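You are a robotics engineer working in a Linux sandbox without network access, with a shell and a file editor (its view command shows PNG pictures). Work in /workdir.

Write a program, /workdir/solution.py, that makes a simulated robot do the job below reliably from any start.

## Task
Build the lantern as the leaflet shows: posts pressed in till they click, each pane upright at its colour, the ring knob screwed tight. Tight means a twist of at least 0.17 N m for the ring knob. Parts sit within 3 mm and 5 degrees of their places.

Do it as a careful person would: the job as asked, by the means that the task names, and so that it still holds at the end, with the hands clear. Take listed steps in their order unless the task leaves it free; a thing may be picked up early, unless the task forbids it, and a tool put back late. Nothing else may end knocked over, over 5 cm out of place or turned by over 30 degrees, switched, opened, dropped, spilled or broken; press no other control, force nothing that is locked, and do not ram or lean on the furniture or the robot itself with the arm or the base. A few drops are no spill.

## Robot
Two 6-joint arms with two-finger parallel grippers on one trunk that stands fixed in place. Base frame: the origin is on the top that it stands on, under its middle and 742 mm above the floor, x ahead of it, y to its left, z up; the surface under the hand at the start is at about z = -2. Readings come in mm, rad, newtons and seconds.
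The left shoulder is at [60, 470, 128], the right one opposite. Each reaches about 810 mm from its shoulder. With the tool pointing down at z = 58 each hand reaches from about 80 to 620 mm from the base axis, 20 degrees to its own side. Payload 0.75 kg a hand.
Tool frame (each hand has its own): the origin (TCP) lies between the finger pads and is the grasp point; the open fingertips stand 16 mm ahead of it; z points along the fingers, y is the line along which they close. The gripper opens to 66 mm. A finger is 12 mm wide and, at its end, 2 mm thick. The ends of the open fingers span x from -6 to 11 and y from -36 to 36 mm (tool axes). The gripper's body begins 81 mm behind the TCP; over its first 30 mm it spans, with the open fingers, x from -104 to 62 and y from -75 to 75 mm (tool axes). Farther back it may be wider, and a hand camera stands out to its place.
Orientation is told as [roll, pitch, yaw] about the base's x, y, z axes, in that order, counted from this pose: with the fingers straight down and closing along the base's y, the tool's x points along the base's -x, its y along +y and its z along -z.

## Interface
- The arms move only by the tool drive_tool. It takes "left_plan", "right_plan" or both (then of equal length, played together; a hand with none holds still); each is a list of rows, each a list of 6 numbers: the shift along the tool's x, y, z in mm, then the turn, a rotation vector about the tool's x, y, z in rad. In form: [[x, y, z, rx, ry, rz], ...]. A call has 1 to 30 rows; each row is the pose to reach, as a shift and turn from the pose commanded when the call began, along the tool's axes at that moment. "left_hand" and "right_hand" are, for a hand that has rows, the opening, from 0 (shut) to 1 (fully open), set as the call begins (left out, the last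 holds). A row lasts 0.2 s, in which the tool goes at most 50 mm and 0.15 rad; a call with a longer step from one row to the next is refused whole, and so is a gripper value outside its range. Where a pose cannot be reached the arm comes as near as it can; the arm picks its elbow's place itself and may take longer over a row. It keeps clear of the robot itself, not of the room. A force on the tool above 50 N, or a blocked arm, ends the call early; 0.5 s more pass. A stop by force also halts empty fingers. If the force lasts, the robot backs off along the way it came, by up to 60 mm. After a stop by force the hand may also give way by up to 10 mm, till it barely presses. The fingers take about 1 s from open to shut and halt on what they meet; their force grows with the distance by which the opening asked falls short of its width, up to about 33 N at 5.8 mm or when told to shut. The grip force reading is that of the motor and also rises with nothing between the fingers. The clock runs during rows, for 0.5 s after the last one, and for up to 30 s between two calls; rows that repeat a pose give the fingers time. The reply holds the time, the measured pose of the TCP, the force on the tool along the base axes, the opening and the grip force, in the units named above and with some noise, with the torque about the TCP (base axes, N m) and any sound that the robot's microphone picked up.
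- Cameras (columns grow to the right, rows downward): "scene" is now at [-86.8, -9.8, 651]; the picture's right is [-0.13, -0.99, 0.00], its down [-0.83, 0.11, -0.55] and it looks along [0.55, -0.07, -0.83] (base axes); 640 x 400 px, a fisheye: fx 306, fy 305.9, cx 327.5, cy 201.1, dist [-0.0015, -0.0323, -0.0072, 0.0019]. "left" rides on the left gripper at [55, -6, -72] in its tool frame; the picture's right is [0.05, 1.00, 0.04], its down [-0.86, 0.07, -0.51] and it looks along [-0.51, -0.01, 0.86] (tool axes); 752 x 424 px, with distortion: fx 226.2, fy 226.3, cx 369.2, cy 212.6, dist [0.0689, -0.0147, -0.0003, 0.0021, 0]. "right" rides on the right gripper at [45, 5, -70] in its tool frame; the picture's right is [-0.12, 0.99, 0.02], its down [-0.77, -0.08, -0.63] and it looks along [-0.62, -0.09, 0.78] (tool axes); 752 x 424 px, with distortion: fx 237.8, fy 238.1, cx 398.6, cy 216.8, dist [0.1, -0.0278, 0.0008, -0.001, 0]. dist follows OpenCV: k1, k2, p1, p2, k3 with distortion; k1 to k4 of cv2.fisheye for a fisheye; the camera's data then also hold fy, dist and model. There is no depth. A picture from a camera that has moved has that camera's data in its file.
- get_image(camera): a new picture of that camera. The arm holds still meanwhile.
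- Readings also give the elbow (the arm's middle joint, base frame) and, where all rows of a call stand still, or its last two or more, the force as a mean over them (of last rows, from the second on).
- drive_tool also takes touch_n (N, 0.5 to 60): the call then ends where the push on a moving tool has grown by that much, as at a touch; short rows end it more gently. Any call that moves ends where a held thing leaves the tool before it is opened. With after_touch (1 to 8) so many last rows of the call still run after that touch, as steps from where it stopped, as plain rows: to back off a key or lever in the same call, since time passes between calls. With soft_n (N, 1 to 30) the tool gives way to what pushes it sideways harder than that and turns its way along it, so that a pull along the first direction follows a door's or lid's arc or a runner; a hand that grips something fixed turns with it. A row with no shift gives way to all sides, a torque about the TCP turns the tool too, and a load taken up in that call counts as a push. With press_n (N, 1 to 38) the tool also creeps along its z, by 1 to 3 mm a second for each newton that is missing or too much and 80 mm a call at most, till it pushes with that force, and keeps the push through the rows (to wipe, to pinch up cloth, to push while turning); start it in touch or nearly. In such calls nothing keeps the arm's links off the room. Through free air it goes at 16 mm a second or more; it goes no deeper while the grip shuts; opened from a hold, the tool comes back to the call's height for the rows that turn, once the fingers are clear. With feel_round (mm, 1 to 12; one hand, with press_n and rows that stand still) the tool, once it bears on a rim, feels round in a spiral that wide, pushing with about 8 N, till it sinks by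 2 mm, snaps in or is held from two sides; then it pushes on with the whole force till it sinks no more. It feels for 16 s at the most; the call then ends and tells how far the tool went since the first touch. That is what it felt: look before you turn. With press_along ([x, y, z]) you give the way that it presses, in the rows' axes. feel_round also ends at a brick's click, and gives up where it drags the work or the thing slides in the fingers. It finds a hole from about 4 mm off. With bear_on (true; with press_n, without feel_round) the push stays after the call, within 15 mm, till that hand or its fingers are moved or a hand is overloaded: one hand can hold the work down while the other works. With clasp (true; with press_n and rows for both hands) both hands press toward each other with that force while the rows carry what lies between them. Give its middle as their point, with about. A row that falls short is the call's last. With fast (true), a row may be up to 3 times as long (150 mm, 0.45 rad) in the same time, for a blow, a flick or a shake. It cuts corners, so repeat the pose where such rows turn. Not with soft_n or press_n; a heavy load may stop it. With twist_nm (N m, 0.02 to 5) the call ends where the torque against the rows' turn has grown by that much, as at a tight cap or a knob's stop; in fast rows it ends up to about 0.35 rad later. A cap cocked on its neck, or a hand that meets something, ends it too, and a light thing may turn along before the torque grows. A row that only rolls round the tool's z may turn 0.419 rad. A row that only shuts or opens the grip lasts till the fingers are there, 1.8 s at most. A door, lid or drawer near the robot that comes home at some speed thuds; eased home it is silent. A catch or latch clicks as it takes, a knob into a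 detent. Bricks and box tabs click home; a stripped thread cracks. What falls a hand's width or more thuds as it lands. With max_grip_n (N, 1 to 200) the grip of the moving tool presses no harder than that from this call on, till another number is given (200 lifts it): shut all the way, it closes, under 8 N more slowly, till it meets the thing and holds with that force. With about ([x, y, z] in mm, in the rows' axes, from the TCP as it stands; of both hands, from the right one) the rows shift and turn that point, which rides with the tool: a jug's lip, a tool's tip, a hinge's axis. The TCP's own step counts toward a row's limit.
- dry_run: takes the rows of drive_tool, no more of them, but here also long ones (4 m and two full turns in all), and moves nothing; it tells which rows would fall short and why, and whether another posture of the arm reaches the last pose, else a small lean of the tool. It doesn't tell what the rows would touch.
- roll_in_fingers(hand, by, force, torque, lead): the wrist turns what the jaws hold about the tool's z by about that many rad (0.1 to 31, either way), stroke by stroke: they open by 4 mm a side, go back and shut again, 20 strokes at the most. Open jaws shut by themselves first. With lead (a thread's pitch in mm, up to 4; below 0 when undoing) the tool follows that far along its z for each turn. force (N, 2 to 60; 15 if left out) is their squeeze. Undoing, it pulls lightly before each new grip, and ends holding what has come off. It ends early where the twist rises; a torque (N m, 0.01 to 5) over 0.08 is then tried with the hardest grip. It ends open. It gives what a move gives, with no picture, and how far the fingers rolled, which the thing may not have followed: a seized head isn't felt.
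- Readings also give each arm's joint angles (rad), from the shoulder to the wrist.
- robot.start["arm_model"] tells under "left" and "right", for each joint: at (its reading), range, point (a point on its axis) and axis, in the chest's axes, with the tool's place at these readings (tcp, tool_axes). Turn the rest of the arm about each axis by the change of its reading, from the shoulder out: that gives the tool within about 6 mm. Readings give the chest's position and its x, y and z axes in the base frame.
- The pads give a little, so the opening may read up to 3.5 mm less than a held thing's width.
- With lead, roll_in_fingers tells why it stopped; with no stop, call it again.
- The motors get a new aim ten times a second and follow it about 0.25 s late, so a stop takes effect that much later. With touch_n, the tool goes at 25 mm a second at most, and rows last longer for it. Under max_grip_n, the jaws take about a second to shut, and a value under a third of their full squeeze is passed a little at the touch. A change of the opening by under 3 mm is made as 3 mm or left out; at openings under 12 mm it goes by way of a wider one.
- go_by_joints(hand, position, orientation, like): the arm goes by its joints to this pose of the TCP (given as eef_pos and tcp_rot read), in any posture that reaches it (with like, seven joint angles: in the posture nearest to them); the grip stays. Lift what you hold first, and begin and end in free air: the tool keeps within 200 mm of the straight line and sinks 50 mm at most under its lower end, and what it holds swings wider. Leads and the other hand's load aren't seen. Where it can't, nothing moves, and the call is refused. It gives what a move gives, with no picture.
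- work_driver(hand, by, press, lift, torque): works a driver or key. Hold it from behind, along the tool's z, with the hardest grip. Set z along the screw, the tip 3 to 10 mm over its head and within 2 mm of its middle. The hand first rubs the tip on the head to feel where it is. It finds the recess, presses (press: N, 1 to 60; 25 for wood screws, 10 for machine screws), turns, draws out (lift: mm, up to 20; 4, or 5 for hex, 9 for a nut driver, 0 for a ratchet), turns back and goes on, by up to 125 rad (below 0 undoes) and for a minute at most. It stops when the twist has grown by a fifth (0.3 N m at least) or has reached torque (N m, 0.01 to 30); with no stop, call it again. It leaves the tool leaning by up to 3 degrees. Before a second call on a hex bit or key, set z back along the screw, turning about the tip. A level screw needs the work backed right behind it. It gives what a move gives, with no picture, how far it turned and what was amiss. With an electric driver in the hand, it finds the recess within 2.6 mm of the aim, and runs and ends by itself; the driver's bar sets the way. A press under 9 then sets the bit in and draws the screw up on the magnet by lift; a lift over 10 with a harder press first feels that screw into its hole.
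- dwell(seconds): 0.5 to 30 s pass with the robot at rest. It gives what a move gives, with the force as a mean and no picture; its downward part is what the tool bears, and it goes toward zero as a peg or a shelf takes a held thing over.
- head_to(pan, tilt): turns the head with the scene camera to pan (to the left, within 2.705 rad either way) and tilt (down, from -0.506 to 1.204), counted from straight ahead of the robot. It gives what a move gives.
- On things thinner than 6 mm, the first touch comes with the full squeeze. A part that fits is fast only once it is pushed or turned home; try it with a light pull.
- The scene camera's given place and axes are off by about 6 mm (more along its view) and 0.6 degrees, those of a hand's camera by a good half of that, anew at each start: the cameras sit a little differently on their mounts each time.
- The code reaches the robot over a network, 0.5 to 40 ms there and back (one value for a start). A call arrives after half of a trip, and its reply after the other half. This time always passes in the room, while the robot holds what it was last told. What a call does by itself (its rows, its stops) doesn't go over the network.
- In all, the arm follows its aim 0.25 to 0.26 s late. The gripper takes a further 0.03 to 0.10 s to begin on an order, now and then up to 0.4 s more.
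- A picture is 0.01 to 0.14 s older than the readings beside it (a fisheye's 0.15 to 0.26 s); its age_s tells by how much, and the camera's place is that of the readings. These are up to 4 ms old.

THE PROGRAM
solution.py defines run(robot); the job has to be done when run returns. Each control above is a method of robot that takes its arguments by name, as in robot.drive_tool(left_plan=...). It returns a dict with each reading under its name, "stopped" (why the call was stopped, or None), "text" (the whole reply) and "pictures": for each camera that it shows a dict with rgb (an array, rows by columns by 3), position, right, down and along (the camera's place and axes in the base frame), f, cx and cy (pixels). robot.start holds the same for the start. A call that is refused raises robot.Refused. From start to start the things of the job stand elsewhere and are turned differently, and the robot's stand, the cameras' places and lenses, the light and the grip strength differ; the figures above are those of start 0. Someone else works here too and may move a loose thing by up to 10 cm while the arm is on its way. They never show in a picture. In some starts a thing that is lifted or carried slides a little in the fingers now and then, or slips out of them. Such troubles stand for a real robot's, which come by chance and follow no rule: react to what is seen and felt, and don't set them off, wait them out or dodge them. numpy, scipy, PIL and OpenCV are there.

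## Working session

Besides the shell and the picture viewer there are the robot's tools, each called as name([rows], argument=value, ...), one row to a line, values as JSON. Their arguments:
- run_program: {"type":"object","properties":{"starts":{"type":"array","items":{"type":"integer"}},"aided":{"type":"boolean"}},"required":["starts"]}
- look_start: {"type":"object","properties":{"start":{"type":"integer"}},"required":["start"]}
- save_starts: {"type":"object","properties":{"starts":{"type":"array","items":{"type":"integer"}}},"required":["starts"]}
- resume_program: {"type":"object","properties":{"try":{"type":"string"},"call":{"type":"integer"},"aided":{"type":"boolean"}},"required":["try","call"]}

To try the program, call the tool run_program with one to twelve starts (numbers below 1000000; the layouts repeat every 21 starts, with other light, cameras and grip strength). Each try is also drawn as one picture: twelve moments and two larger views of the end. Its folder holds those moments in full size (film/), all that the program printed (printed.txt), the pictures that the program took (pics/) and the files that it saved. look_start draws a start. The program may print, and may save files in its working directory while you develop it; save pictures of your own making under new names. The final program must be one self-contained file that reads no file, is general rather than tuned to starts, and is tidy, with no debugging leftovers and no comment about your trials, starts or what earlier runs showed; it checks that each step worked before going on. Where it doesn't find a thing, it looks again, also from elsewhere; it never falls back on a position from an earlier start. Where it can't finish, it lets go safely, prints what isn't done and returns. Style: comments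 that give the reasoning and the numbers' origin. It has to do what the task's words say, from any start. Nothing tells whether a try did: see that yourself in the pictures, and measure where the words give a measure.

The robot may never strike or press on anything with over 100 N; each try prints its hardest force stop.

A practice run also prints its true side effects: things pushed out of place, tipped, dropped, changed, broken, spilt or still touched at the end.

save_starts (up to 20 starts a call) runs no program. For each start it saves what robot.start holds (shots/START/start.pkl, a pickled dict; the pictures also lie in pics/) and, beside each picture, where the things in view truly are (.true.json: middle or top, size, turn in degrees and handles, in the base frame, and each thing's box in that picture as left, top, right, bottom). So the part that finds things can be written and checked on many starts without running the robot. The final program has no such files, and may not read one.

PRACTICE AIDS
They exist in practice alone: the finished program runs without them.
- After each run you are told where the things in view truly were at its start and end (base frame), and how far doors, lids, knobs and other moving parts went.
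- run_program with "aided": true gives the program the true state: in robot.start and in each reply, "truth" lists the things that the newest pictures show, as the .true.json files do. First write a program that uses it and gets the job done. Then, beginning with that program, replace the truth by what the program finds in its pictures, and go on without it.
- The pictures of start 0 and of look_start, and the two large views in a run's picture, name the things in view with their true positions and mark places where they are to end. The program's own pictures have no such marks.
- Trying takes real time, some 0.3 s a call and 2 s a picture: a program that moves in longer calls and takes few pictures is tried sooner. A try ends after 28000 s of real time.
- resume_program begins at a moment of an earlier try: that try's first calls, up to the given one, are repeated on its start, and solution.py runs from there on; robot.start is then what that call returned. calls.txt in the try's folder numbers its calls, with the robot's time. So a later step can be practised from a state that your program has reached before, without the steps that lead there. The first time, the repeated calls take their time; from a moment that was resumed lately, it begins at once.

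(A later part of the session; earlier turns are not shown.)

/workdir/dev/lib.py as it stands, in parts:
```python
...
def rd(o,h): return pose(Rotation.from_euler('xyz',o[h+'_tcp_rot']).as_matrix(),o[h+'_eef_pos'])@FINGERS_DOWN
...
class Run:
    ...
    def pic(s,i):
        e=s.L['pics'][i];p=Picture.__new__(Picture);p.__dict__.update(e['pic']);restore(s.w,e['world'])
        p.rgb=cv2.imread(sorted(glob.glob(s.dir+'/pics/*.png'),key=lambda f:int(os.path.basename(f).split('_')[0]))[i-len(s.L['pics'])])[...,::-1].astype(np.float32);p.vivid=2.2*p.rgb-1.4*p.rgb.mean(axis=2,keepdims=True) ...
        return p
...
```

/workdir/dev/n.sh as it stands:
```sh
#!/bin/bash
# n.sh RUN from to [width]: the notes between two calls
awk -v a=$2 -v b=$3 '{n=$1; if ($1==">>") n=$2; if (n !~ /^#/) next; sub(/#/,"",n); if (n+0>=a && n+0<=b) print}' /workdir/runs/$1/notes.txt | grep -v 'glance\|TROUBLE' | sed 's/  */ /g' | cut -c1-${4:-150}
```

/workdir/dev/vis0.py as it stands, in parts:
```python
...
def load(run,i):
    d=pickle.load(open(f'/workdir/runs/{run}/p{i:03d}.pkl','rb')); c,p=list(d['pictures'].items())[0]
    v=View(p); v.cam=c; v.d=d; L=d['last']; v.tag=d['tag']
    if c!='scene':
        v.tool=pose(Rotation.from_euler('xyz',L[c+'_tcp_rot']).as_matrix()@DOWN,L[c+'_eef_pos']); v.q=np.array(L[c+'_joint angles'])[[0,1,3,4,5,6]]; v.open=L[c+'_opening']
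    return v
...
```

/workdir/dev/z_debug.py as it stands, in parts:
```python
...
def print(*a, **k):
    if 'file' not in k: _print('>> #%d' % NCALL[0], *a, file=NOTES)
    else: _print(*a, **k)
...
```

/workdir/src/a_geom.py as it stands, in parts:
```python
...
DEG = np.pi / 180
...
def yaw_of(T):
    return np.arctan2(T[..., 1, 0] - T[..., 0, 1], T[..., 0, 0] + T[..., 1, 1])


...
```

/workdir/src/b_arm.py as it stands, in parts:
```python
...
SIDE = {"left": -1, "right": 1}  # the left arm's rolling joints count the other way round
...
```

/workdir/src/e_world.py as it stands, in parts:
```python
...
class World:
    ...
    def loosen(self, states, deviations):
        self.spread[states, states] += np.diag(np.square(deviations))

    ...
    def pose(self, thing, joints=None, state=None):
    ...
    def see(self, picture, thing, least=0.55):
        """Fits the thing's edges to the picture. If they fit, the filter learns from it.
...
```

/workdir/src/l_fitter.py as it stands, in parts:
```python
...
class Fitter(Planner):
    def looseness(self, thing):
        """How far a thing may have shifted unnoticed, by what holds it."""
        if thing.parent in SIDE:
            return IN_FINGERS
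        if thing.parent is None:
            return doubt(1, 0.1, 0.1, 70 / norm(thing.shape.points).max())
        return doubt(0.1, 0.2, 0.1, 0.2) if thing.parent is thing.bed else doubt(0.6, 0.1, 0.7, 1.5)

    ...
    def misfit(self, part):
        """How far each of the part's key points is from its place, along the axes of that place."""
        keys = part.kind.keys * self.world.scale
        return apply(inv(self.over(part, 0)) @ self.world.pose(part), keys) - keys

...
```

run_program(starts=[51,52,53,54,55,56,57,58,59,60,61,62])

```text
start 51: the program ran to its end; ended at 899 s after 504 calls; force stops 0; side effects: none; picture: runs/023_start51/film.png
truly, at the start (base frame, mm): lantern base middle [279.0, -49.0, 17.0], turned -92.0 degrees; lantern candle middle [463.0, -74.0, 36.0], turned -139.0 degrees; green pane middle [456.0, 130.0, 85.0], turned -24.0 degrees; yellow pane middle [437.0, 87.0, 85.0], turned -24.0 degrees; blue pane middle [495.0, 217.0, 85.0], turned -24.0 degrees; red pane middle [475.0, 173.0, 85.0], turned -24.0 degrees; top frame middle [299.0, 352.0, 6.0], turned 48.0 degrees; copper roof middle [152.0, -264.0, 41.0], turned 147.0 degrees; corner post middle [371.0, -265.0, 101.0], turned 62.0 degrees; corner post middle [350.0, -310.0, 101.0], turned 63.0 degrees; corner post middle [330.0, -355.0, 101.0], turned -113.0 degrees; corner post middle [309.0, -400.0, 101.0], turned -118.0 degrees; ring knob middle [255.0, 138.0, 9.0], turned 28.0 degrees; lantern leaflet middle [584.0, -135.0, 123.0], turned -100.0 degrees; pane holder middle [465.0, 150.0, 15.0], turned -114.0 degrees; post holder middle [340.0, -332.0, 11.0], turned -115.0 degrees
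truly, at the end (base frame, mm): lantern base middle [240.0, 72.0, 17.0], turned -84.0 degrees; lantern candle middle [240.0, 72.0, 61.0], turned -75.0 degrees; green pane middle [303.0, 79.0, 102.0], turned -84.0 degrees; yellow pane middle [437.0, 87.0, 85.0], turned -24.0 degrees; blue pane middle [233.0, 135.0, 102.0], turned 6.0 degrees; red pane middle [475.0, 173.0, 85.0], turned -24.0 degrees; top frame middle [299.0, 352.0, 6.0], turned 48.0 degrees; copper roof middle [152.0, -264.0, 41.0], turned 147.0 degrees; corner post middle [184.0, 3.0, 101.0], turned -174.0 degrees; corner post middle [310.0, 17.0, 101.0], turned 97.0 degrees; corner post middle [171.0, 128.0, 101.0], turned -83.0 degrees; corner post middle [296.0, 142.0, 101.0], turned -83.0 degrees; ring knob middle [505.0, 339.0, 9.0], turned 169.0 degrees; post holder middle [340.0, -332.0, 11.0], turned -115.0 degrees

start 52: the program ran to its end; ended at 1086 s after 592 calls; force stops 0; side effects: lt heart is still touched; picture: runs/023_start52/film.png
truly, at the start (base frame, mm): lantern base middle [371.0, 17.0, 18.0], turned -80.0 degrees; lantern candle middle [186.0, -87.0, 37.0], turned 180.0 degrees; green pane middle [451.0, -212.0, 87.0], turned -3.0 degrees; yellow pane middle [448.0, -260.0, 87.0], turned -3.0 degrees; blue pane middle [455.0, -115.0, 87.0], turned -3.0 degrees; red pane middle [453.0, -164.0, 87.0], turned -3.0 degrees; top frame middle [279.0, 345.0, 7.0], turned -80.0 degrees; copper roof middle [203.0, -256.0, 43.0], turned 157.0 degrees; corner post middle [434.0, 377.0, 103.0], turned -90.0 degrees; corner post middle [432.0, 326.0, 103.0], turned 98.0 degrees; corner post middle [431.0, 276.0, 103.0], turned 88.0 degrees; corner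 post middle [429.0, 226.0, 103.0], turned 88.0 degrees; ring knob middle [213.0, 193.0, 10.0], turned 137.0 degrees; post holder middle [432.0, 301.0, 12.0], turned -92.0 degrees; pane holder middle [452.0, -190.0, 16.0], turned -93.0 degrees; lantern leaflet middle [630.0, 33.0, 133.0], turned -84.0 degrees
truly, at the end (base frame, mm): lantern base middle [145.0, -43.0, 18.0], turned -78.0 degrees; lantern candle middle [145.0, -42.0, 63.0], turned -102.0 degrees; green pane middle [208.0, -29.0, 104.0], turned -78.0 degrees; yellow pane middle [448.0, -258.0, 87.0], turned -3.0 degrees; blue pane middle [132.0, 19.0, 104.0], turned 12.0 degrees; red pane middle [143.0, -148.0, 220.0], turned -12.0 degrees; top frame middle [279.0, 345.0, 7.0], turned -80.0 degrees; copper roof middle [322.0, -414.0, 43.0], turned -100.0 degrees; corner post middle [69.0, 7.0, 104.0], turned 12.0 degrees; corner post middle [195.0, 33.0, 104.0], turned 12.0 degrees; corner post middle [96.0, -119.0, 104.0], turned -78.0 degrees; corner post middle [221.0, -93.0, 104.0], turned -78.0 degrees; ring knob middle [213.0, 193.0, 10.0], turned 137.0 degrees; pane holder middle [452.0, -189.0, 16.0], turned -93.0 degrees; post holder middle [430.0, 302.0, 12.0], turned -92.0 degrees

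start 53: the program ran to its end; ended at 1512 s after 860 calls; force stops 0; side effects: none; picture: runs/023_start53/film.png
truly, at the start (base frame, mm): lantern base middle [346.0, -79.0, 13.0], turned 172.0 degrees; lantern candle middle [261.0, 88.0, 31.0], turned 74.0 degrees; green pane middle [321.0, -368.0, 78.0], turned -12.0 degrees; yellow pane middle [330.0, -324.0, 78.0], turned -12.0 degrees; blue pane middle [339.0, -280.0, 78.0], turned -12.0 degrees; red pane middle [348.0, -236.0, 78.0], turned -12.0 degrees; top frame middle [251.0, 392.0, 3.0], turned 176.0 degrees; copper roof middle [436.0, -516.0, 36.0], turned 168.0 degrees; corner post middle [356.0, 206.0, 93.0], turned -77.0 degrees; corner post middle [367.0, 160.0, 93.0], turned 103.0 degrees; corner post middle [377.0, 114.0, 93.0], turned -173.0 degrees; corner post middle [388.0, 68.0, 93.0], turned 103.0 degrees; ring knob middle [150.0, 126.0, 5.0], turned 78.0 degrees; post holder middle [372.0, 137.0, 8.0], turned -77.0 degrees; pane holder middle [334.0, -304.0, 11.0], turned -102.0 degrees; lantern leaflet middle [549.0, 69.0, 135.0], turned -87.0 degrees
truly, at the end (base frame, mm): lantern base middle [272.0, -101.0, 13.0], turned 171.0 degrees; red pane middle [213.0, -92.0, 94.0], turned 81.0 degrees; top frame middle [271.0, -102.0, 178.0], turned -9.0 degrees; copper roof middle [270.0, -103.0, 217.0], turned -9.0 degrees; corner post middle [322.0, -170.0, 93.0], turned -98.0 degrees; corner post middle [203.0, -152.0, 93.0], turned 82.0 degrees; corner post middle [221.0, -33.0, 93.0], turned -98.0 degrees; ring knob middle [270.0, -103.0, 275.0], turned 149.0 degrees; pane holder middle [334.0, -304.0, 11.0], turned -102.0 degrees

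start 54: the program ran to its end; ended at 4892 s after 3722 calls; force stops 0; side effects: none; picture: runs/023_start54/film.png
truly, at the start (base frame, mm): lantern base middle [138.0, -162.0, 13.0], turned -61.0 degrees; lantern candle middle [361.0, -58.0, 31.0], turned -134.0 degrees; green pane middle [411.0, -181.0, 79.0], turned -4.0 degrees; yellow pane middle [404.0, -272.0, 79.0], turned -4.0 degrees; blue pane middle [408.0, -226.0, 79.0], turned -4.0 degrees; red pane middle [415.0, -134.0, 79.0], turned -4.0 degrees; top frame middle [282.0, 418.0, 2.0], turned 39.0 degrees; copper roof middle [327.0, -485.0, 37.0], turned -63.0 degrees; corner post middle [363.0, 267.0, 94.0], turned 78.0 degrees; corner post middle [351.0, 220.0, 94.0], turned -15.0 degrees; corner post middle [339.0, 174.0, 94.0], turned 75.0 degrees; corner post middle [326.0, 127.0, 94.0], turned 75.0 degrees; ring knob middle [227.0, 97.0, 5.0], turned -27.0 degrees; pane holder middle [409.0, -205.0, 11.0], turned -94.0 degrees; post holder middle [345.0, 197.0, 7.0], turned -105.0 degrees; lantern leaflet middle [587.0, 149.0, 133.0], turned -83.0 degrees
truly, at the end (base frame, mm): lantern base middle [91.0, -139.0, 13.0], turned 145.0 degrees; red pane middle [40.0, -104.0, 95.0], turned 55.0 degrees; copper roof middle [91.0, -139.0, 221.0], turned -128.0 degrees; corner post middle [106.0, -225.0, 95.0], turned -35.0 degrees; corner post middle [5.0, -154.0, 95.0], turned 146.0 degrees; corner post middle [76.0, -54.0, 95.0], turned -125.0 degrees; ring knob middle [91.0, -139.0, 279.0], turned 179.0 degrees

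start 55: the program ran to its end; ended at 1376 s after 786 calls; force stops 0; side effects: none; picture: runs/023_start55/film.png
truly, at the start (base frame, mm): lantern base middle [200.0, 105.0, 11.0], turned -34.0 degrees; lantern candle middle [298.0, -93.0, 29.0], turned 59.0 degrees; green pane middle [410.0, -167.0, 75.0], turned -5.0 degrees; yellow pane middle [414.0, -123.0, 75.0], turned -5.0 degrees; blue pane middle [419.0, -78.0, 75.0], turned -5.0 degrees; red pane middle [423.0, -34.0, 75.0], turned -5.0 degrees; top frame middle [333.0, 392.0, 1.0], turned -92.0 degrees; copper roof middle [264.0, -313.0, 34.0], turned 63.0 degrees; corner post middle [405.0, 247.0, 90.0], turned 80.0 degrees; corner post middle [397.0, 202.0, 90.0], turned -108.0 degrees; corner post middle [389.0, 156.0, 90.0], turned 168.0 degrees; corner post middle [380.0, 111.0, 90.0], turned 89.0 degrees; ring knob middle [190.0, 256.0, 3.0], turned -2.0 degrees; post holder middle [393.0, 179.0, 6.0], turned -100.0 degrees; pane holder middle [416.0, -102.0, 9.0], turned -95.0 degrees
truly, at the end (base frame, mm): lantern base middle [165.0, -51.0, 11.0], turned -34.0 degrees; green pane middle [198.0, -1.0, 91.0], turned 146.0 degrees; blue pane middle [116.0, -19.0, 91.0], turned 56.0 degrees; copper roof middle [165.0, -53.0, 212.0], turned 55.0 degrees; corner post middle [149.0, 31.0, 90.0], turned 56.0 degrees; corner post middle [247.0, -35.0, 90.0], turned 146.0 degrees; corner post middle [83.0, -67.0, 90.0], turned 146.0 degrees; ring knob middle [165.0, -53.0, 268.0], turned -85.0 degrees

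start 56: the program ran to its end; ended at 1468 s after 866 calls; force stops 0; side effects: none; picture: runs/023_start56/film.png
truly, at the start (base frame, mm): lantern base middle [369.0, -5.0, 8.0], turned 92.0 degrees; lantern candle middle [206.0, -72.0, 27.0], turned 59.0 degrees; green pane middle [395.0, -260.0, 74.0], turned 5.0 degrees; yellow pane middle [391.0, -215.0, 74.0], turned 5.0 degrees; blue pane middle [402.0, -351.0, 74.0], turned 5.0 degrees; red pane middle [398.0, -305.0, 74.0], turned 5.0 degrees; top frame middle [207.0, 284.0, -2.0], turned -169.0 degrees; copper roof middle [107.0, -222.0, 32.0], turned -171.0 degrees; corner post middle [392.0, 288.0, 89.0], turned -92.0 degrees; corner post middle [397.0, 241.0, 89.0], turned 104.0 degrees; corner post middle [402.0, 194.0, 89.0], turned 96.0 degrees; corner post middle [408.0, 147.0, 89.0], turned -80.0 degrees; ring knob middle [222.0, 32.0, 1.0], turned 127.0 degrees; post holder middle [400.0, 218.0, 3.0], turned -84.0 degrees; pane holder middle [397.0, -285.0, 6.0], turned -85.0 degrees; lantern leaflet middle [602.0, 7.0, 130.0], turned -82.0 degrees
truly, at the end (base frame, mm): lantern base middle [271.0, -107.0, 8.0], turned 101.0 degrees; green pane middle [212.0, -118.0, 90.0], turned -79.0 degrees; yellow pane middle [330.0, -94.0, 90.0], turned 101.0 degrees; blue pane middle [284.0, -166.0, 90.0], turned 11.0 degrees; red pane middle [259.0, -48.0, 90.0], turned -169.0 degrees; top frame middle [271.0, -106.0, 174.0], turned 101.0 degrees; copper roof middle [271.0, -106.0, 214.0], turned 10.0 degrees; corner post middle [343.0, -154.0, 89.0], turned -79.0 degrees; corner post middle [224.0, -178.0, 89.0], turned 102.0 degrees; corner post middle [319.0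, -35.0, 89.0], turned 101.0 degrees; corner post middle [200.0, -59.0, 89.0], turned 11.0 degrees; ring knob middle [271.0, -106.0, 272.0], turned 14.0 degrees; pane holder middle [397.0, -285.0, 6.0], turned -85.0 degrees

start 57: the program ran to its end; ended at 1333 s after 731 calls; force stops 1, the hardest at 50 N; side effects: none; picture: runs/023_start57/film.png
truly, at the start (base frame, mm): lantern base middle [288.0, -34.0, 17.0], turned -108.0 degrees; lantern candle middle [401.0, -94.0, 34.0], turned -122.0 degrees; green pane middle [323.0, -256.0, 81.0], turned 9.0 degrees; yellow pane middle [316.0, -213.0, 81.0], turned 9.0 degrees; blue pane middle [331.0, -300.0, 81.0], turned 9.0 degrees; red pane middle [338.0, -344.0, 81.0], turned 9.0 degrees; top frame middle [154.0, 136.0, 7.0], turned 174.0 degrees; copper roof middle [405.0, -454.0, 40.0], turned -78.0 degrees; corner post middle [374.0, 269.0, 95.0], turned 93.0 degrees; corner post middle [376.0, 222.0, 95.0], turned 93.0 degrees; corner post middle [378.0, 176.0, 95.0], turned -179.0 degrees; corner post middle [380.0, 130.0, 95.0], turned 93.0 degrees; ring knob middle [286.0, 95.0, 9.0], turned -121.0 degrees; post holder middle [377.0, 199.0, 12.0], turned -87.0 degrees; lantern leaflet middle [584.0, -30.0, 141.0], turned -83.0 degrees; pane holder middle [327.0, -280.0, 15.0], turned -81.0 degrees
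truly, at the end (base frame, mm): lantern base middle [251.0, -90.0, 17.0], turned -100.0 degrees; yellow pane middle [192.0, -80.0, 96.0], turned -100.0 degrees; red pane middle [241.0, -148.0, 96.0], turned -10.0 degrees; top frame middle [250.0, -90.0, 178.0], turned -101.0 degrees; copper roof middle [251.0, -90.0, 217.0], turned -12.0 degrees; corner post middle [299.0, -159.0, 95.0], turned 80.0 degrees; corner post middle [182.0, -138.0, 95.0], turned 80.0 degrees; corner post middle [319.0, -42.0, 95.0], turned 170.0 degrees; corner post middle [202.0, -22.0, 95.0], turned -100.0 degrees; ring knob middle [251.0, -90.0, 273.0], turned -98.0 degrees; pane holder middle [327.0, -280.0, 15.0], turned -81.0 degrees

start 58: the program ran to its end; ended at 1247 s after 710 calls; force stops 0; side effects: none; picture: runs/023_start58/film.png
truly, at the start (base frame, mm): lantern base middle [204.0, -47.0, 11.0], turned 81.0 degrees; lantern candle middle [421.0, -60.0, 29.0], turned 69.0 degrees; green pane middle [404.0, -242.0, 75.0], turned -53.0 degrees; yellow pane middle [298.0, -321.0, 75.0], turned -53.0 degrees; blue pane middle [369.0, -268.0, 75.0], turned -53.0 degrees; red pane middle [333.0, -295.0, 75.0], turned -53.0 degrees; top frame middle [410.0, 352.0, 1.0], turned 2.0 degrees; copper roof middle [280.0, -595.0, 34.0], turned 55.0 degrees; corner post middle [480.0, 164.0, 90.0], turned 76.0 degrees; corner post middle [468.0, 120.0, 90.0], turned 72.0 degrees; corner post middle [457.0, 75.0, 90.0], turned -95.0 degrees; corner post middle [446.0, 30.0, 90.0], turned -21.0 degrees; ring knob middle [332.0, 59.0, 4.0], turned 55.0 degrees; pane holder middle [350.0, -283.0, 9.0], turned -143.0 degrees; post holder middle [463.0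, 97.0, 6.0], turned -104.0 degrees; lantern leaflet middle [627.0, -114.0, 133.0], turned -92.0 degrees
truly, at the end (base frame, mm): lantern base middle [205.0, -63.0, 11.0], turned 80.0 degrees; green pane middle [147.0, -52.0, 91.0], turned -100.0 degrees; copper roof middle [203.0, -64.0, 211.0], turned 80.0 degrees; corner post middle [157.0, 5.0, 90.0], turned 171.0 degrees; corner post middle [137.0, -110.0, 90.0], turned -99.0 degrees; ring knob middle [203.0, -64.0, 267.0], turned 24.0 degrees; pane holder middle [350.0, -282.0, 9.0], turned -143.0 degrees

start 59: the program ran to its end; ended at 1395 s after 802 calls; force stops 1, the hardest at 50 N; side effects: none; picture: runs/023_start59/film.png
truly, at the start (base frame, mm): lantern base middle [241.0, -53.0, 7.0], turned -178.0 degrees; lantern candle middle [194.0, 57.0, 24.0], turned 10.0 degrees; green pane middle [297.0, -269.0, 68.0], turned 23.0 degrees; yellow pane middle [281.0, -230.0, 68.0], turned 23.0 degrees; blue pane middle [312.0, -305.0, 68.0], turned 23.0 degrees; red pane middle [328.0, -344.0, 68.0], turned 23.0 degrees; top frame middle [304.0, 303.0, -2.0], turned -154.0 degrees; copper roof middle [300.0, -558.0, 29.0], turned -52.0 degrees; corner post middle [469.0, 238.0, 82.0], turned 75.0 degrees; corner post middle [458.0, 196.0, 82.0], turned 75.0 degrees; corner post middle [446.0, 153.0, 82.0], turned -14.0 degrees; corner post middle [435.0, 110.0, 82.0], turned 75.0 degrees; ring knob middle [316.0, 109.0, 0.0], turned -171.0 degrees; lantern leaflet middle [621.0, -105.0, 134.0], turned -95.0 degrees; pane holder middle [304.0, -287.0, 5.0], turned -67.0 degrees; post holder middle [452.0, 174.0, 3.0], turned -105.0 degrees
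truly, at the end (base frame, mm): lantern base middle [241.0, -53.0, 7.0], turned -178.0 degrees; red pane middle [185.0, -54.0, 83.0], turned 92.0 degrees; top frame middle [241.0, -53.0, 161.0], turned -179.0 degrees; copper roof middle [241.0, -53.0, 198.0], turned -90.0 degrees; corner post middle [183.0, 2.0, 83.0], turned -178.0 degrees; corner post middle [187.0, -111.0, 83.0], turned 1.0 degrees; corner post middle [299.0, -107.0, 83.0], turned 91.0 degrees; ring knob middle [241.0, -53.0, 252.0], turned 10.0 degrees; pane holder middle [304.0, -287.0, 5.0], turned -67.0 degrees

start 60: the program ran to its end; ended at 1476 s after 754 calls; force stops 0; side effects: none; picture: runs/023_start60/film.png
truly, at the start (base frame, mm): lantern base middle [288.0, -58.0, 16.0], turned 173.0 degrees; lantern candle middle [180.0, -251.0, 35.0], turned 38.0 degrees; green pane middle [405.0, -287.0, 86.0], turned -1.0 degrees; yellow pane middle [405.0, -335.0, 86.0], turned -1.0 degrees; blue pane middle [406.0, -238.0, 86.0], turned -1.0 degrees; red pane middle [404.0, -384.0, 86.0], turned -1.0 degrees; top frame middle [387.0, 332.0, 5.0], turned -168.0 degrees; copper roof middle [266.0, -560.0, 41.0], turned -125.0 degrees; corner post middle [508.0, 166.0, 103.0], turned 69.0 degrees; corner post middle [493.0, 117.0, 103.0], turned 161.0 degrees; corner post middle [479.0, 68.0, 103.0], turned 71.0 degrees; corner post middle [465.0, 19.0, 103.0], turned -116.0 degrees; ring knob middle [206.0, 109.0, 8.0], turned -36.0 degrees; post holder middle [486.0, 93.0, 11.0], turned -106.0 degrees; pane holder middle [405.0, -313.0, 14.0], turned -91.0 degrees; lantern leaflet middle [629.0, -113.0, 124.0], turned -96.0 degrees
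truly, at the end (base frame, mm): lantern base middle [205.0, -105.0, 16.0], turned 134.0 degrees; yellow pane middle [251.0, -60.0, 104.0], turned -46.0 degrees; red pane middle [159.0, -59.0, 104.0], turned 44.0 degrees; copper roof middle [204.0, -106.0, 236.0], turned -46.0 degrees; corner post middle [206.0, -14.0, 103.0], turned 134.0 degrees; corner post middle [297.0, -107.0, 103.0], turned -135.0 degrees; corner post middle [113.0, -104.0, 103.0], turned -45.0 degrees; ring knob middle [204.0, -106.0, 298.0], turned 126.0 degrees; pane holder middle [405.0, -313.0, 14.0], turned -91.0 degrees

start 61: the program ran to its end; ended at 1416 s after 793 calls; force stops 0; side effects: none; picture: runs/023_start61/film.png
truly, at the start (base frame, mm): lantern base middle [241.0, 11.0, 9.0], turned -154.0 degrees; lantern candle middle [239.0, 136.0, 26.0], turned 20.0 degrees; green pane middle [231.0, -336.0, 71.0], turned 166.0 degrees; yellow pane middle [251.0, -254.0, 71.0], turned -14.0 degrees; blue pane middle [260.0, -216.0, 71.0], turned -14.0 degrees; red pane middle [240.0, -298.0, 71.0], turned 166.0 degrees; top frame middle [234.0, 413.0, 0.0], turned -11.0 degrees; copper roof middle [8.0, -246.0, 32.0], turned -65.0 degrees; corner post middle [435.0, 246.0, 85.0], turned -107.0 degrees; corner post middle [424.0, 203.0, 85.0], turned 75.0 degrees; corner post middle [412.0, 160.0, 85.0], turned 75.0 degrees; corner post middle [400.0, 118.0, 85.0], turned 68.0 degrees; ring knob middle [159.0, 184.0, 2.0], turned 60.0 degrees; lantern leaflet middle [531.0, -50.0, 129.0], turned -101.0 degrees; post holder middle [418.0, 182.0, 5.0], turned -105.0 degrees; pane holder middle [245.0, -276.0, 8.0], turned -104.0 degrees
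truly, at the end (base frame, mm): lantern base middle [211.0, -42.0, 9.0], turned -151.0 degrees; yellow pane middle [184.0, 8.0, 86.0], turned 29.0 degrees; red pane middle [161.0, -69.0, 86.0], turned -61.0 degrees; copper roof middle [211.0, -42.0, 201.0], turned -153.0 degrees; corner post middle [233.0, 35.0, 85.0], turned -151.0 degrees; corner post middle [134.0, -20.0, 85.0], turned 118.0 degrees; corner post middle [189.0, -119.0, 85.0], turned 119.0 degrees; ring knob middle [211.0, -42.0, 255.0], turned -142.0 degrees; pane holder middle [245.0, -276.0, 8.0], turned -104.0 degrees

start 62: the program ran to its end; ended at 835 s after 468 calls; force stops 0; side effects: none; picture: runs/023_start62/film.png
truly, at the start (base frame, mm): lantern base middle [204.0, -25.0, 12.0], turned -54.0 degrees; lantern candle middle [193.0, 116.0, 28.0], turned -66.0 degrees; green pane middle [169.0, -181.0, 72.0], turned -26.0 degrees; yellow pane middle [149.0, -222.0, 72.0], turned -26.0 degrees; blue pane middle [115.0, -294.0, 72.0], turned 154.0 degrees; red pane middle [131.0, -259.0, 72.0], turned 154.0 degrees; top frame middle [431.0, 326.0, 2.0], turned 175.0 degrees; copper roof middle [-141.0, -257.0, 33.0], turned 167.0 degrees; corner post middle [437.0, 151.0, 86.0], turned -47.0 degrees; corner post middle [406.0, 120.0, 86.0], turned 46.0 degrees; corner post middle [376.0, 88.0, 86.0], turned -36.0 degrees; corner post middle [346.0, 57.0, 86.0], turned 139.0 degrees; ring knob middle [102.0, 166.0, 4.0], turned -17.0 degrees; lantern leaflet middle [394.0, -167.0, 120.0], turned -120.0 degrees; post holder middle [391.0, 104.0, 7.0], turned -134.0 degrees; pane holder middle [141.0, -239.0, 10.0], turned -116.0 degrees
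truly, at the end (base frame, mm): lantern base middle [205.0, -41.0, 12.0], turned -54.0 degrees; lantern candle middle [204.0, -41.0, 50.0], turned 178.0 degrees; green pane middle [250.0, -8.0, 86.0], turned 126.0 degrees; yellow pane middle [160.0, -73.0, 86.0], turned 126.0 degrees; blue pane middle [173.0, 4.0, 86.0], turned -144.0 degrees; red pane middle [237.0, -85.0, 86.0], turned 36.0 degrees; top frame middle [431.0, 326.0, 2.0], turned 175.0 degrees; copper roof middle [-141.0, -257.0, 33.0], turned 167.0 degrees; corner post middle [217.0, 37.0, 86.0], turned -54.0 degrees; corner post middle [127.0, -29.0, 86.0], turned 126.0 degrees; corner post middle [282.0, -53.0, 86.0], turned 36.0 degrees; corner post middle [193.0, -118.0, 86.0], turned -144.0 degrees; ring knob middle [102.0, 166.0, 4.0], turned -17.0 degrees; lantern leaflet middle [394.0, -167.0, 120.0], turned -120.0 degrees
```

```bash
cd /workdir; cat > dev/sum.sh <<'E'
#!/bin/bash
# sum.sh RUNPREFIX [width] [lines]: one short report for each start
for d in /workdir/runs/$1_*; do echo "== $(basename $d) $(grep '^>>' $d/notes.txt | tail -1 | cut -c4-50)"; grep '^>>' $d/notes.txt | grep -v "sliding the base\|lantern is built\|NOT DONE\|handier" | sed 's/trying again: //; s/the ring knob took a twist of \(....\).*/twist \1/' | cut -c4-${2:-100} | head -${3:-7}; grep -A12 '^  #[0-9]* Traceback' $d/notes.txt | tail -3; done
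E
dev/sum.sh 023
```

```text
== 023_start51 #504 NOT DONE: fitting the red pane, fitting th
#153 looking from elsewhere: no free way for the left arm
#236 looking from elsewhere: no free way for the left arm
#391 the green pane does not go all the way down
#410 the green pane does not go all the way down
#414 the green pane does not go all the way down
#432 the green pane does not go all the way down
#498 the red pane is out of reach
== 023_start52 #592 NOT DONE: fitting the red pane, fitting th
#102 the base is not where it was
#105 looking for the base
#123 the base has not come along
#192 looking from elsewhere: no free way for the right arm
#192 looking from elsewhere: no free way for the right arm
#283 looking from elsewhere: no free way for the right arm
#478 the red pane does not go all the way down
== 023_start53 #860 The lantern is built.
#122 looking from elsewhere: no free way for the right arm
#301 the candle is not where it was
#304 looking for the candle
#561 the top frame does not go all the way down
#565 the top frame does not go all the way down
#572 the base is not where it was
#586 the top frame does not go all the way down
== 023_start54 #3722 NOT DONE: screwing the knob tight
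#169 looking from elsewhere: no free way for the right arm
#169 looking from elsewhere: no free way for the right arm
#850 the ring knob is not seen on the roof
#854 the ring knob is not seen on the roof
#3558 the ring knob does not get tight
#3706 the ring knob is not seen on the roof
#3710 the ring knob is not seen on the roof
== 023_start55 #786 The lantern is built.
#780 twist 0.50
== 023_start56 #866 The lantern is built.
#860 twist 0.61
== 023_start57 #731 The lantern is built.
#725 twist 0.43
== 023_start58 #710 The lantern is built.
#704 twist 0.46
== 023_start59 #802 The lantern is built.
#121 the post 1 has not clicked
#143 the post 1 has not clicked
#146 no free way for the left arm
#300 going on with one camera: the right camera has nowhere to look from
#796 twist 0.50
== 023_start60 #754 NOT DONE: screwing the knob tight
#733 the ring knob is not seen on the roof
#738 the ring knob is not seen on the roof
#741 the ring knob is not seen on the roof
#744 the ring knob is not seen on the roof
#747 the ring knob is not seen on the roof
#750 the ring knob is not seen on the roof
#753 the ring knob is not seen on the roof
== 023_start61 #793 The lantern is built.
#324 the blue pane does not go all the way down
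#328 the blue pane does not go all the way down
#331 the blue pane does not go all the way down
#517 the top frame does not go all the way down
#525 the top frame has not stayed in its place
#787 twist 0.51
== 023_start62 #468 NOT DONE: fitting the top frame, fitting t
#183 going on with one camera: the right camera has nowhere to look from
#462 the top frame is out of reach
#463 the top frame is out of reach
#464 the top frame is out of reach
#465 the top frame is out of reach
#466 the top frame is out of reach
#467 the top frame is out of reach
```

```bash
cd /workdir; dev/n.sh 023_start54 600 870 100 | grep -v "settled\|MARK\|line up" | awk '/gripped ring/{f=1} f' | awk '/twist/{n++; if(n%5!=1) next} {print}' | cut -c1-95| tail -42; ls -la --time-style=full-iso runs/023_start5[1-5]/film.png | cut -c30-
```

```text
056 1970-01-01 00:00:00.000000000 +0000 runs/023_start51/film.png
414 1970-01-01 00:00:00.000000000 +0000 runs/023_start52/film.png
517 1970-01-01 00:00:00.000000000 +0000 runs/023_start53/film.png
166 1970-01-01 00:00:00.000000000 +0000 runs/023_start54/film.png
517 1970-01-01 00:00:00.000000000 +0000 runs/023_start55/film.png
```

```bash
cd /workdir; dev/n.sh 023_start60 690 739 100 | grep -v "settled\|MARK\|line up" | cut -c1-90 | tail -42; for s in 53 55 56 57 58 59 61; do echo $s $(grep " twist " runs/023_start$s/notes.txt | grep -v ">>" | awk '{printf "%s ", $3}'); done
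```

```text
 #696 twist 0.17 1.464702963214302 [ 0.4 0.7 10.4] 0.0 
 #697 twist 0.24 1.5119157056861594 [ 0.1 -2.8 5.3] 0.0 
 #698 twist 0.35 1.5314807902905858 [ 0.8 -1.1 10.2] 0.0 
 #699 twist 0.36 1.5499840837997907 [ 0.5 -0.8 8.3] 0.0 
 #700 twist 0.35 1.57514158022262 [ 1.1 4.4 13.7] 0.0 
 #701 twist 0.37 1.5974737222252082 [ 1.4 -1.1 10.4] 0.0 
 #702 twist 0.33 1.6104715798662617 [ 1.3 3.5 14.4] 0.0 
 #703 twist 0.35 1.630958210898224 [ 2.8 4.1 14. ] 0.0 
 #704 twist 0.39 1.6492227898290284 [ 3.9 7.5 16.8] 0.0 
 #705 twist 0.4 1.6712246782126645 [-2.3 -5.3 4.8] 0.0 
 #706 twist 0.3 1.6922327601121034 [-0.5 -1.8 6.1] 0.0 
 #707 twist 0.35 1.7132066690380532 [-1.4 -2.1 9.3] 0.0 
 #708 twist 0.39 1.7343973119786602 [ 1.1 2. 12.8] 0.0 
 #709 twist 0.36 1.7533640015393825 [-0.5 -2. 7.5] 0.0 
 #710 twist 0.35 1.7764510622108654 [ 0.9 2.1 13.4] 0.0 
 #711 twist 0.38 1.7938414738230735 [ 0.9 2.9 11.5] 0.0 
 #712 twist 0.36 1.8115677697334633 [ 1.6 2.9 12.3] 0.0 
 #713 twist 0.3 1.841660429244428 [-1.5 -6.6 2.8] 0.0 
 #714 twist 0.34 1.8588503185238552 [-0.6 -2. 6.9] 0.0 
 #715 twist 0.34 1.886077495261958 [-2.5 -8.1 0.7] 0.0 
 #716 twist 0.36 1.902089989045183 [-3. -7.5 2.6] 0.0 
 #717 twist 0.32 1.9256518598866887 [-1.4 -5. 2.8] 0.0 
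 #718 twist 0.36 1.9466411778592299 [ 0.2 -2.4 7.8] 0.0 
 #719 twist 0.34 1.9636333798565038 [ 0.1 -1.7 8.4] 0.0 
 #720 twist 0.36 1.9777209601177348 [ 0.5 0.7 10.9] 0.0 
 #721 twist 0.35 1.994915310654109 [ 2. 5.4 15.3] 0.0 
 #722 twist 0.38 2.0187655162449305 [ 1.4 5. 14.6] 0.0 
 #723 twist 0.39 2.039858361730338 [-2.3 -3.9 5.3] 0.0 
 #724 twist 0.35 2.0608541107798093 [ 1.4 3.6 11.3] 0.0 
 #725 twist 0.35 2.0819516243375866 [-1. -1.6 7.4] 0.0 
 #726 twist 0.36 2.0989500549443845 [ 0.1 -2.1 8. ] 0.0 
 #727 twist 0.34 2.12208445995856 [ 2.2 3.5 11.3] 0.0 
 #728 twist 0.33 2.140145495228231 [ 2.1 3.6 10. ] 0.0 
 #729 twist 0.41 2.159140630514223 [-2. -2.9 5.9] 0.0 
 #733 miss roof pic 238 right m0.18 n91 s5
 #733 miss roof pic 238 right m0.15 n91 s4
 #733 miss roof pic 238 right m0.23 n91 s2
>> #733 trying again: the ring knob is not seen on the roof
 #738 miss roof pic 239 right m0.20 n88 s8
 #738 miss roof pic 239 right m0.22 n95 s8
 #738 miss roof pic 239 right m0.25 n88 s6
>> #738 trying again: the ring knob is not seen on the roof
53 -0.15 0.21 0.19 0.2 0.2 0.26 0.32 0.27 0.23 0.55
55 -0.19 0.2 0.19 0.19 0.25 0.25 0.26 0.28 0.41 0.5
56 -0.03 0.18 0.19 0.19 0.34 0.42 0.61
57 -0.07 0.21 0.21 0.26 0.23 0.4 0.43
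58 -0.12 0.2 0.32 0.46
59 -0.06 0.16 0.18 0.16 0.25 0.39 0.5
61 -0.08 0.15 0.12 0.22 0.15 0.19 0.21 0.51
```

```bash
cd /workdir; grep " twist " runs/023_start54/notes.txt | awk '{printf "%s ", $3}' | cut -c1-500; echo; grep " twist " runs/023_start54/notes.txt | awk '{print $3}' | sort -n | tail -3 | tr '\n' ' '; grep " twist " runs/023_start54/notes.txt | sed -n '10,14p' | cut -c1-90; grep " knob \[" runs/023_start54/notes.txt | sed -n '9,16p' | cut -c1-100; sed -n 1,87p src/b_arm.py | grep -n "LOWEST\|HIGHEST" | head -3
```

```text
-0.05 0.23 0.16 0.22 0.23 0.22 0.29 0.27 0.28 0.3 0.26 0.28 0.28 0.32 0.28 0.26 0.22 0.28 0.27 0.26 0.29 0.29 0.27 0.31 0.26 0.3 0.29 0.29 0.3 0.27 0.29 0.28 0.28 0.26 0.26 0.27 0.31 0.3 0.32 0.26 0.3 0.24 0.27 0.23 0.28 0.32 0.27 0.27 0.28 0.26 0.31 0.29 0.22 0.3 0.31 0.26 0.3 0.31 0.25 0.3 0.28 0.29 0.27 0.31 0.29 0.3 0.28 0.25 0.31 0.31 0.31 0.31 0.3 0.29 0.29 0.3 0.28 0.31 0.28 0.27 0.26 0.3 0.3 0.28 0.27 0.36 0.27 0.26 0.3 0.33 0.29 0.27 0.25 0.3 0.3 0.29 0.3 0.29 0.25 0.31 0.29 0.3 0.27 0.

0.37 0.38 0.39   #725 twist 0.3 -1.1849314632740837 [ 0.3 -0.1  8. ] 0.0 
  #726 twist 0.26 -1.155192782870912 [ 0.5 -0.3  9. ] 0.0 
  #727 twist 0.28 -1.1256229157110818 [ 0.2 -0.3  7.8] 0.0 
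  #728 twist 0.28 -1.0947159834897007 [ 0.9 -0.3  8.7] 0.0 
  #729 twist 0.32 -1.0731276531959688 [ 0.1 -0.7  7.1] 0.0 
  #671 knob [[-0.23  0.01  2.6 ]] -12.064122005557431 [ 128.8  -156.56  253.23]
  #682 knob [[-0.23 -0.    2.16]] 168.17784288079253 [ 129.75 -157.66  252.84]
  #690 knob [[-0.31  0.09  1.63]] -12.395507486935879 [ 129.31 -157.59  252.22]
  #698 knob [[-0.41  0.13  1.34]] 168.04273621332507 [ 129.02 -157.78  251.86]
  #709 knob [[-0.5   0.11  0.88]] -11.80035724231886 [ 128.77 -157.37  251.4 ]
  #857 knob [[-0.27 -0.22 -0.93]] 131.20472268851213 [ 125.37 -154.53  249.47]
  #859 knob [[-0.22 -0.13 -0.4 ]] 133.43379224392933 [ 125.19 -154.79  249.99]
  #991 knob [[-0.24 -0.   -0.32]] -43.82797831703341 [ 122.65 -154.29  250.28]
14:LOWEST = np.array([-2.2, -0.8, 0.45, -2.2, 0.25, -2.95])
15:HIGHEST = np.array([2.4, 1.15, 2.9, 2.2, 2.12, 2.95])
46:    return np.minimum(q - LOWEST, HIGHEST - q).min(axis=-1)
```

```bash
cd /workdir/dev; cat > t33.py <<'E'
from lib import *
for s in (53,54,55,56,57,58,59,60,61):
    L=pickle.load(open(f'/workdir/runs/023_start{s}/log.pkl','rb'));C=[c for c in L['calls'] if 'left_eef_pos' in c[2]]
    out=[]
    for h in SIDE:
        v=[]
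        for a,b in zip(C[:400],C[1:400]):
            if h+'_plan' in b[1] or b[1].get('hand')==h:
                T=rd(b[2],h);v.append((b[0]=='go_by_joints',np.dot(b[2][h+'_wrist_torque'],T[:3,2]),b[2][h+'_joint angles'][6]-a[2][h+'_joint angles'][6]))
        v=np.array(v);out.append('%s rows %s joints %s'%(h,np.percentile(abs(v[v[:,0]==0,1]),[50,90,100]),np.percentile(abs(v[v[:,0]==1,1]),[50,90,100])))
    print(s,*out)
L=pickle.load(open(f'/workdir/runs/023_start55/log.pkl','rb'))
for i in range(766,784):
    c,k,r=L['calls'][i]
    if 'left_eef_pos' in r:
        h='right';print(i+1,c,np.array(k.get(h+'_plan',[[0]*6])[-1])*[1,1,1,57,57,57],'z %.1f q6 %.3f'%(r[h+'_eef_pos'][2],r[h+'_joint angles'][6]),r[h+'_contact_force'],r[h+'_wrist_torque'],r[h+'_opening'],r[h+'_grip_force'])
E
python t33.py
```

```text
53 left rows [0.03 0.07 0.15] joints [0.02 0.06 0.09] right rows [0.02 0.05 0.13] joints [0.02 0.04 0.06]
54 left rows [0.02 0.06 0.09] joints [0.03 0.08 0.12] right rows [0.02 0.05 0.09] joints [0.02 0.05 0.16]
55 left rows [0.03 0.06 0.08] joints [0.02 0.05 0.17] right rows [0.02 0.05 0.12] joints [0.02 0.05 0.12]
56 left rows [0.03 0.07 0.1 ] joints [0.03 0.06 0.11] right rows [0.02 0.06 0.08] joints [0.02 0.05 0.07]
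57 left rows [0.03 0.06 0.1 ] joints [0.02 0.08 0.16] right rows [0.02 0.06 0.1 ] joints [0.02 0.05 0.09]
58 left rows [0.02 0.06 0.09] joints [0.02 0.05 0.15] right rows [0.02 0.05 0.09] joints [0.02 0.05 0.06]
59 left rows [0.02 0.06 0.11] joints [0.02 0.05 0.09] right rows [0.02 0.05 0.1 ] joints [0.02 0.04 0.06]
60 left rows [0.02 0.06 0.11] joints [0.02 0.05 0.13] right rows [0.02 0.05 0.12] joints [0.02 0.05 0.08]
61 left rows [0.02 0.05 0.08] joints [0.02 0.04 0.09] right rows [0.02 0.05 0.08] joints [0.02 0.04 0.05]
767 go_by_joints [0 0 0 0 0 0] z 278.6 q6 -1.573 [2.7, 10.8, 4.2] [-0.1, -0.02, 0.0] 57.2 0.1
768 drive_tool [0. 0. 0. 0. 0. 0.] z 280.0 q6 -1.573 [0.5, 3.1, -1.0] [0.17, 0.08, 0.04] 0.0 32.1
769 drive_tool [-1.39 -2.22  9.41 -1.41  0.13 -0.25] z 279.9 q6 -1.573 [0.4, 4.9, 7.5] [-0.19, 0.03, -0.04] 0.0 32.0
770 drive_tool [  0.     0.     0.    -0.    -0.   179.06] z 279.9 q6 -0.581 [0.8, 1.9, 0.2] [-0.16, 0.17, -0.14] 0.0 32.7
771 drive_tool [-0.5   0.62  6.85 -0.77  0.89 -0.09] z 279.7 q6 -0.583 [1.0, 8.1, 12.8] [-0.33, 0.08, -0.19] 0.0 32.1
772 drive_tool [ 0.    0.    0.   -0.    0.    3.42] z 279.7 q6 -0.559 [2.5, 7.1, 11.5] [-0.24, 0.11, 0.2] 0.0 32.3
773 drive_tool [ 0.    0.    0.    0.   -0.    2.51] z 279.7 q6 -0.520 [-0.3, -3.5, 2.0] [0.0, -0.19, 0.19] 0.0 31.8
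774 drive_tool [ 0.    0.    0.   -0.   -0.    2.62] z 279.7 q6 -0.476 [1.3, 5.8, 9.7] [-0.38, 0.12, 0.19] 0.0 32.2
775 drive_tool [ 0.    0.    0.   -0.    0.    2.62] z 279.7 q6 -0.424 [1.5, 2.1, 5.3] [-0.17, 0.1, 0.25] 0.0 31.9
776 drive_tool [ 0.    0.    0.   -0.   -0.    1.94] z 279.7 q6 -0.396 [1.0, 0.6, 5.7] [-0.17, 0.08, 0.25] 0.0 32.6
777 drive_tool [ 0.    0.    0.   -0.   -0.    1.94] z 279.7 q6 -0.365 [1.4, 1.3, 4.9] [-0.15, 0.08, 0.26] 0.0 32.0
778 drive_tool [ 0.    0.    0.   -0.   -0.    1.82] z 279.7 q6 -0.339 [1.2, 1.6, 6.3] [-0.12, 0.11, 0.28] 0.0 32.1
779 drive_tool [ 0.   0.   0.   0.  -0.   1.6] z 279.8 q6 -0.321 [0.8, -2.2, 3.5] [0.15, -0.12, 0.41] 0.0 32.8
780 drive_tool [0.   0.   0.   0.   0.   1.14] z 279.8 q6 -0.302 [2.0, 1.0, 5.4] [0.13, 0.07, 0.5] 0.0 32.2
781 drive_tool [  2.48  -1.29 -16.75   0.74  -2.56  -3.48] z 279.8 q6 -0.316 [1.1, 3.9, -4.8] [0.06, -0.07, 0.0] 0.0 32.1
782 drive_tool [0. 0. 0. 0. 0. 0.] z 283.1 q6 -0.321 [2.8, 11.2, 4.6] [-0.29, 0.02, -0.05] 57.2 0.1
783 drive_tool [ -1.57  -0.46 -49.75  -0.18  -0.04  -0.67] z 340.8 q6 -0.339 [-3.0, -13.7, -11.9] [0.27, -0.03, 0.02] 57.2 0.0
```

```bash
cd /workdir/dev; cat > t34.py <<'E'
from lib import *
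for s in sys.argv[1:]:
    r=Run(s);w=r.w;j=r.j;o=[]
    for i in (-2,-1):
        p=r.pic(len(r.L['pics'])+i)
        for t in (j.base,j.roof,j.knob): w.loosen(t.states,j.looseness(t));w.see(p,t)
        o.append([yaw_of(w.pose(j.roof))/DEG,yaw_of(w.pose(j.knob))/DEG,j.misfit(j.knob)[0,2]])
    print(s,'roof, knob turn in last stroke',np.diff(o,axis=0)[0,:2],'z',np.array(o)[:,2])
E
python t34.py 023_start5{3,5,6,7,8,9} 023_start61; cd ..;  dev/n.sh 023_start51 375 500 | grep -v "settled\|MARK\|line up\|miss" | cut -c1-135 | head -30
```

```text
023_start53 roof, knob turn in last stroke [ -0.44 177.22] z [0.8  0.21]
023_start55 roof, knob turn in last stroke [ -2.13 -76.52] z [ 0.05 -0.46]
023_start56 roof, knob turn in last stroke [  -1.55 -140.38] z [0.85 0.29]
023_start57 roof, knob turn in last stroke [ -1.5  -72.51] z [0.95 0.09]
023_start58 roof, knob turn in last stroke [  -0.6  -135.34] z [0.41 0.41]
023_start59 roof, knob turn in last stroke [  -1.56 -157.87] z [0.48 0.31]
023_start61 roof, knob turn in last stroke [  -0.42 -123.93] z [ 0.28 -0.44]
 #386 dipped 4 [ 0.05 0.09 154.04 0.05 0. 153.49] 157.7 [ 7.3 -9.9 7.1]
 #389 down [-0.94 -1.2 0.41 -0.94 -1. 0.2 ] [ 2.46 -3.48 11.21]
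 #391 seen [-2.73 -1.05 -0.91 -2.72 -0.67 0.25] in hand [ 0.02 0.16 -1.06 0.01 -0.36 0.19]
>> #391 trying again: the green pane does not go all the way down
 #405 dipped 4 [ -0.14 0.08 153.84 -0.14 -0.31 153.97] 157.6 [ 6.9 -11.3 7.6]
 #408 down [-1.86 -1.44 5.68 -1.85 -1.35 6.92] [ 0.13 1.6 17.02]
 #410 seen [ 1.82 -0.56 5.82 1.82 -0.64 4.68] in hand [ 1.65 -0.32 0.05 0.11 0.98 -0.04]
>> #410 trying again: the green pane does not go all the way down
 #413 down [-1.55 -0.28 3.94 -1.54 -0.62 5.14] [ 3.59 -6.02 6.98]
 #414 seen [ 2.11 0.09 5.24 2.12 -0.6 3.85] in hand [ 1.38 -0.37 0.66 0.36 2.48 -0.25]
>> #414 trying again: the green pane does not go all the way down
 #420 pick green pane left 9.2
 #430 gripped green pane 3.1 4.202055850243188 33.4 [-2.43 3.46 0.07]
 #431 down [ 0.41 0.36 -2.28 0.41 0.12 -2.47] [-4.25 5.17 -2.72]
 #432 seen [ 2.65 0.09 -0.59 2.66 -0.13 -2.53] in hand [ 0.22 0.11 -0.77 0.05 -0.86 -0.03]
>> #432 trying again: the green pane does not go all the way down
 #461 dipped 4 [ 3.92 -2.6 156.93 3.98 -3.06 153.21] 157.6 [ 7.7 -10.4 7.5]
 #479 dipped 4 [ -0.32 0.2 156.63 -0.32 -0.9 156.94] 157.6 [ 6.4 -7.6 7.3]
 #482 dipped 7 [ -0.11 0.55 155.71 -0.09 -0.88 156.75] 157.6 [ 5. -5.5 8. ]
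 #485 dipped 10 [ 0.26 -0.87 147.64 0.27 -0.37 146.64] 157.6 [0.5 1.3 2.5]
 #488 down [ 0.11 -0.86 0.47 0.11 -0.69 0.45] [ 0.7 2.92 10.86]
 #490 seen [ 0.29 -0.88 0.32 0.29 -0.43 0.02] in hand [ 3.98 0.02 -2.49 -0.37 -12.79 0.14]
 #495 final True [-0. 0.03 -0.46 0.15 0.4 -0.07]
 #498 pick red pane left -1.9
>> #498 trying again: the red pane is out of reach
 #499 pick red pane left -1.9
>> #499 trying again: the red pane is out of reach
 #500 pick red pane left -1.9
>> #500 trying again: the red pane is out of reach
```

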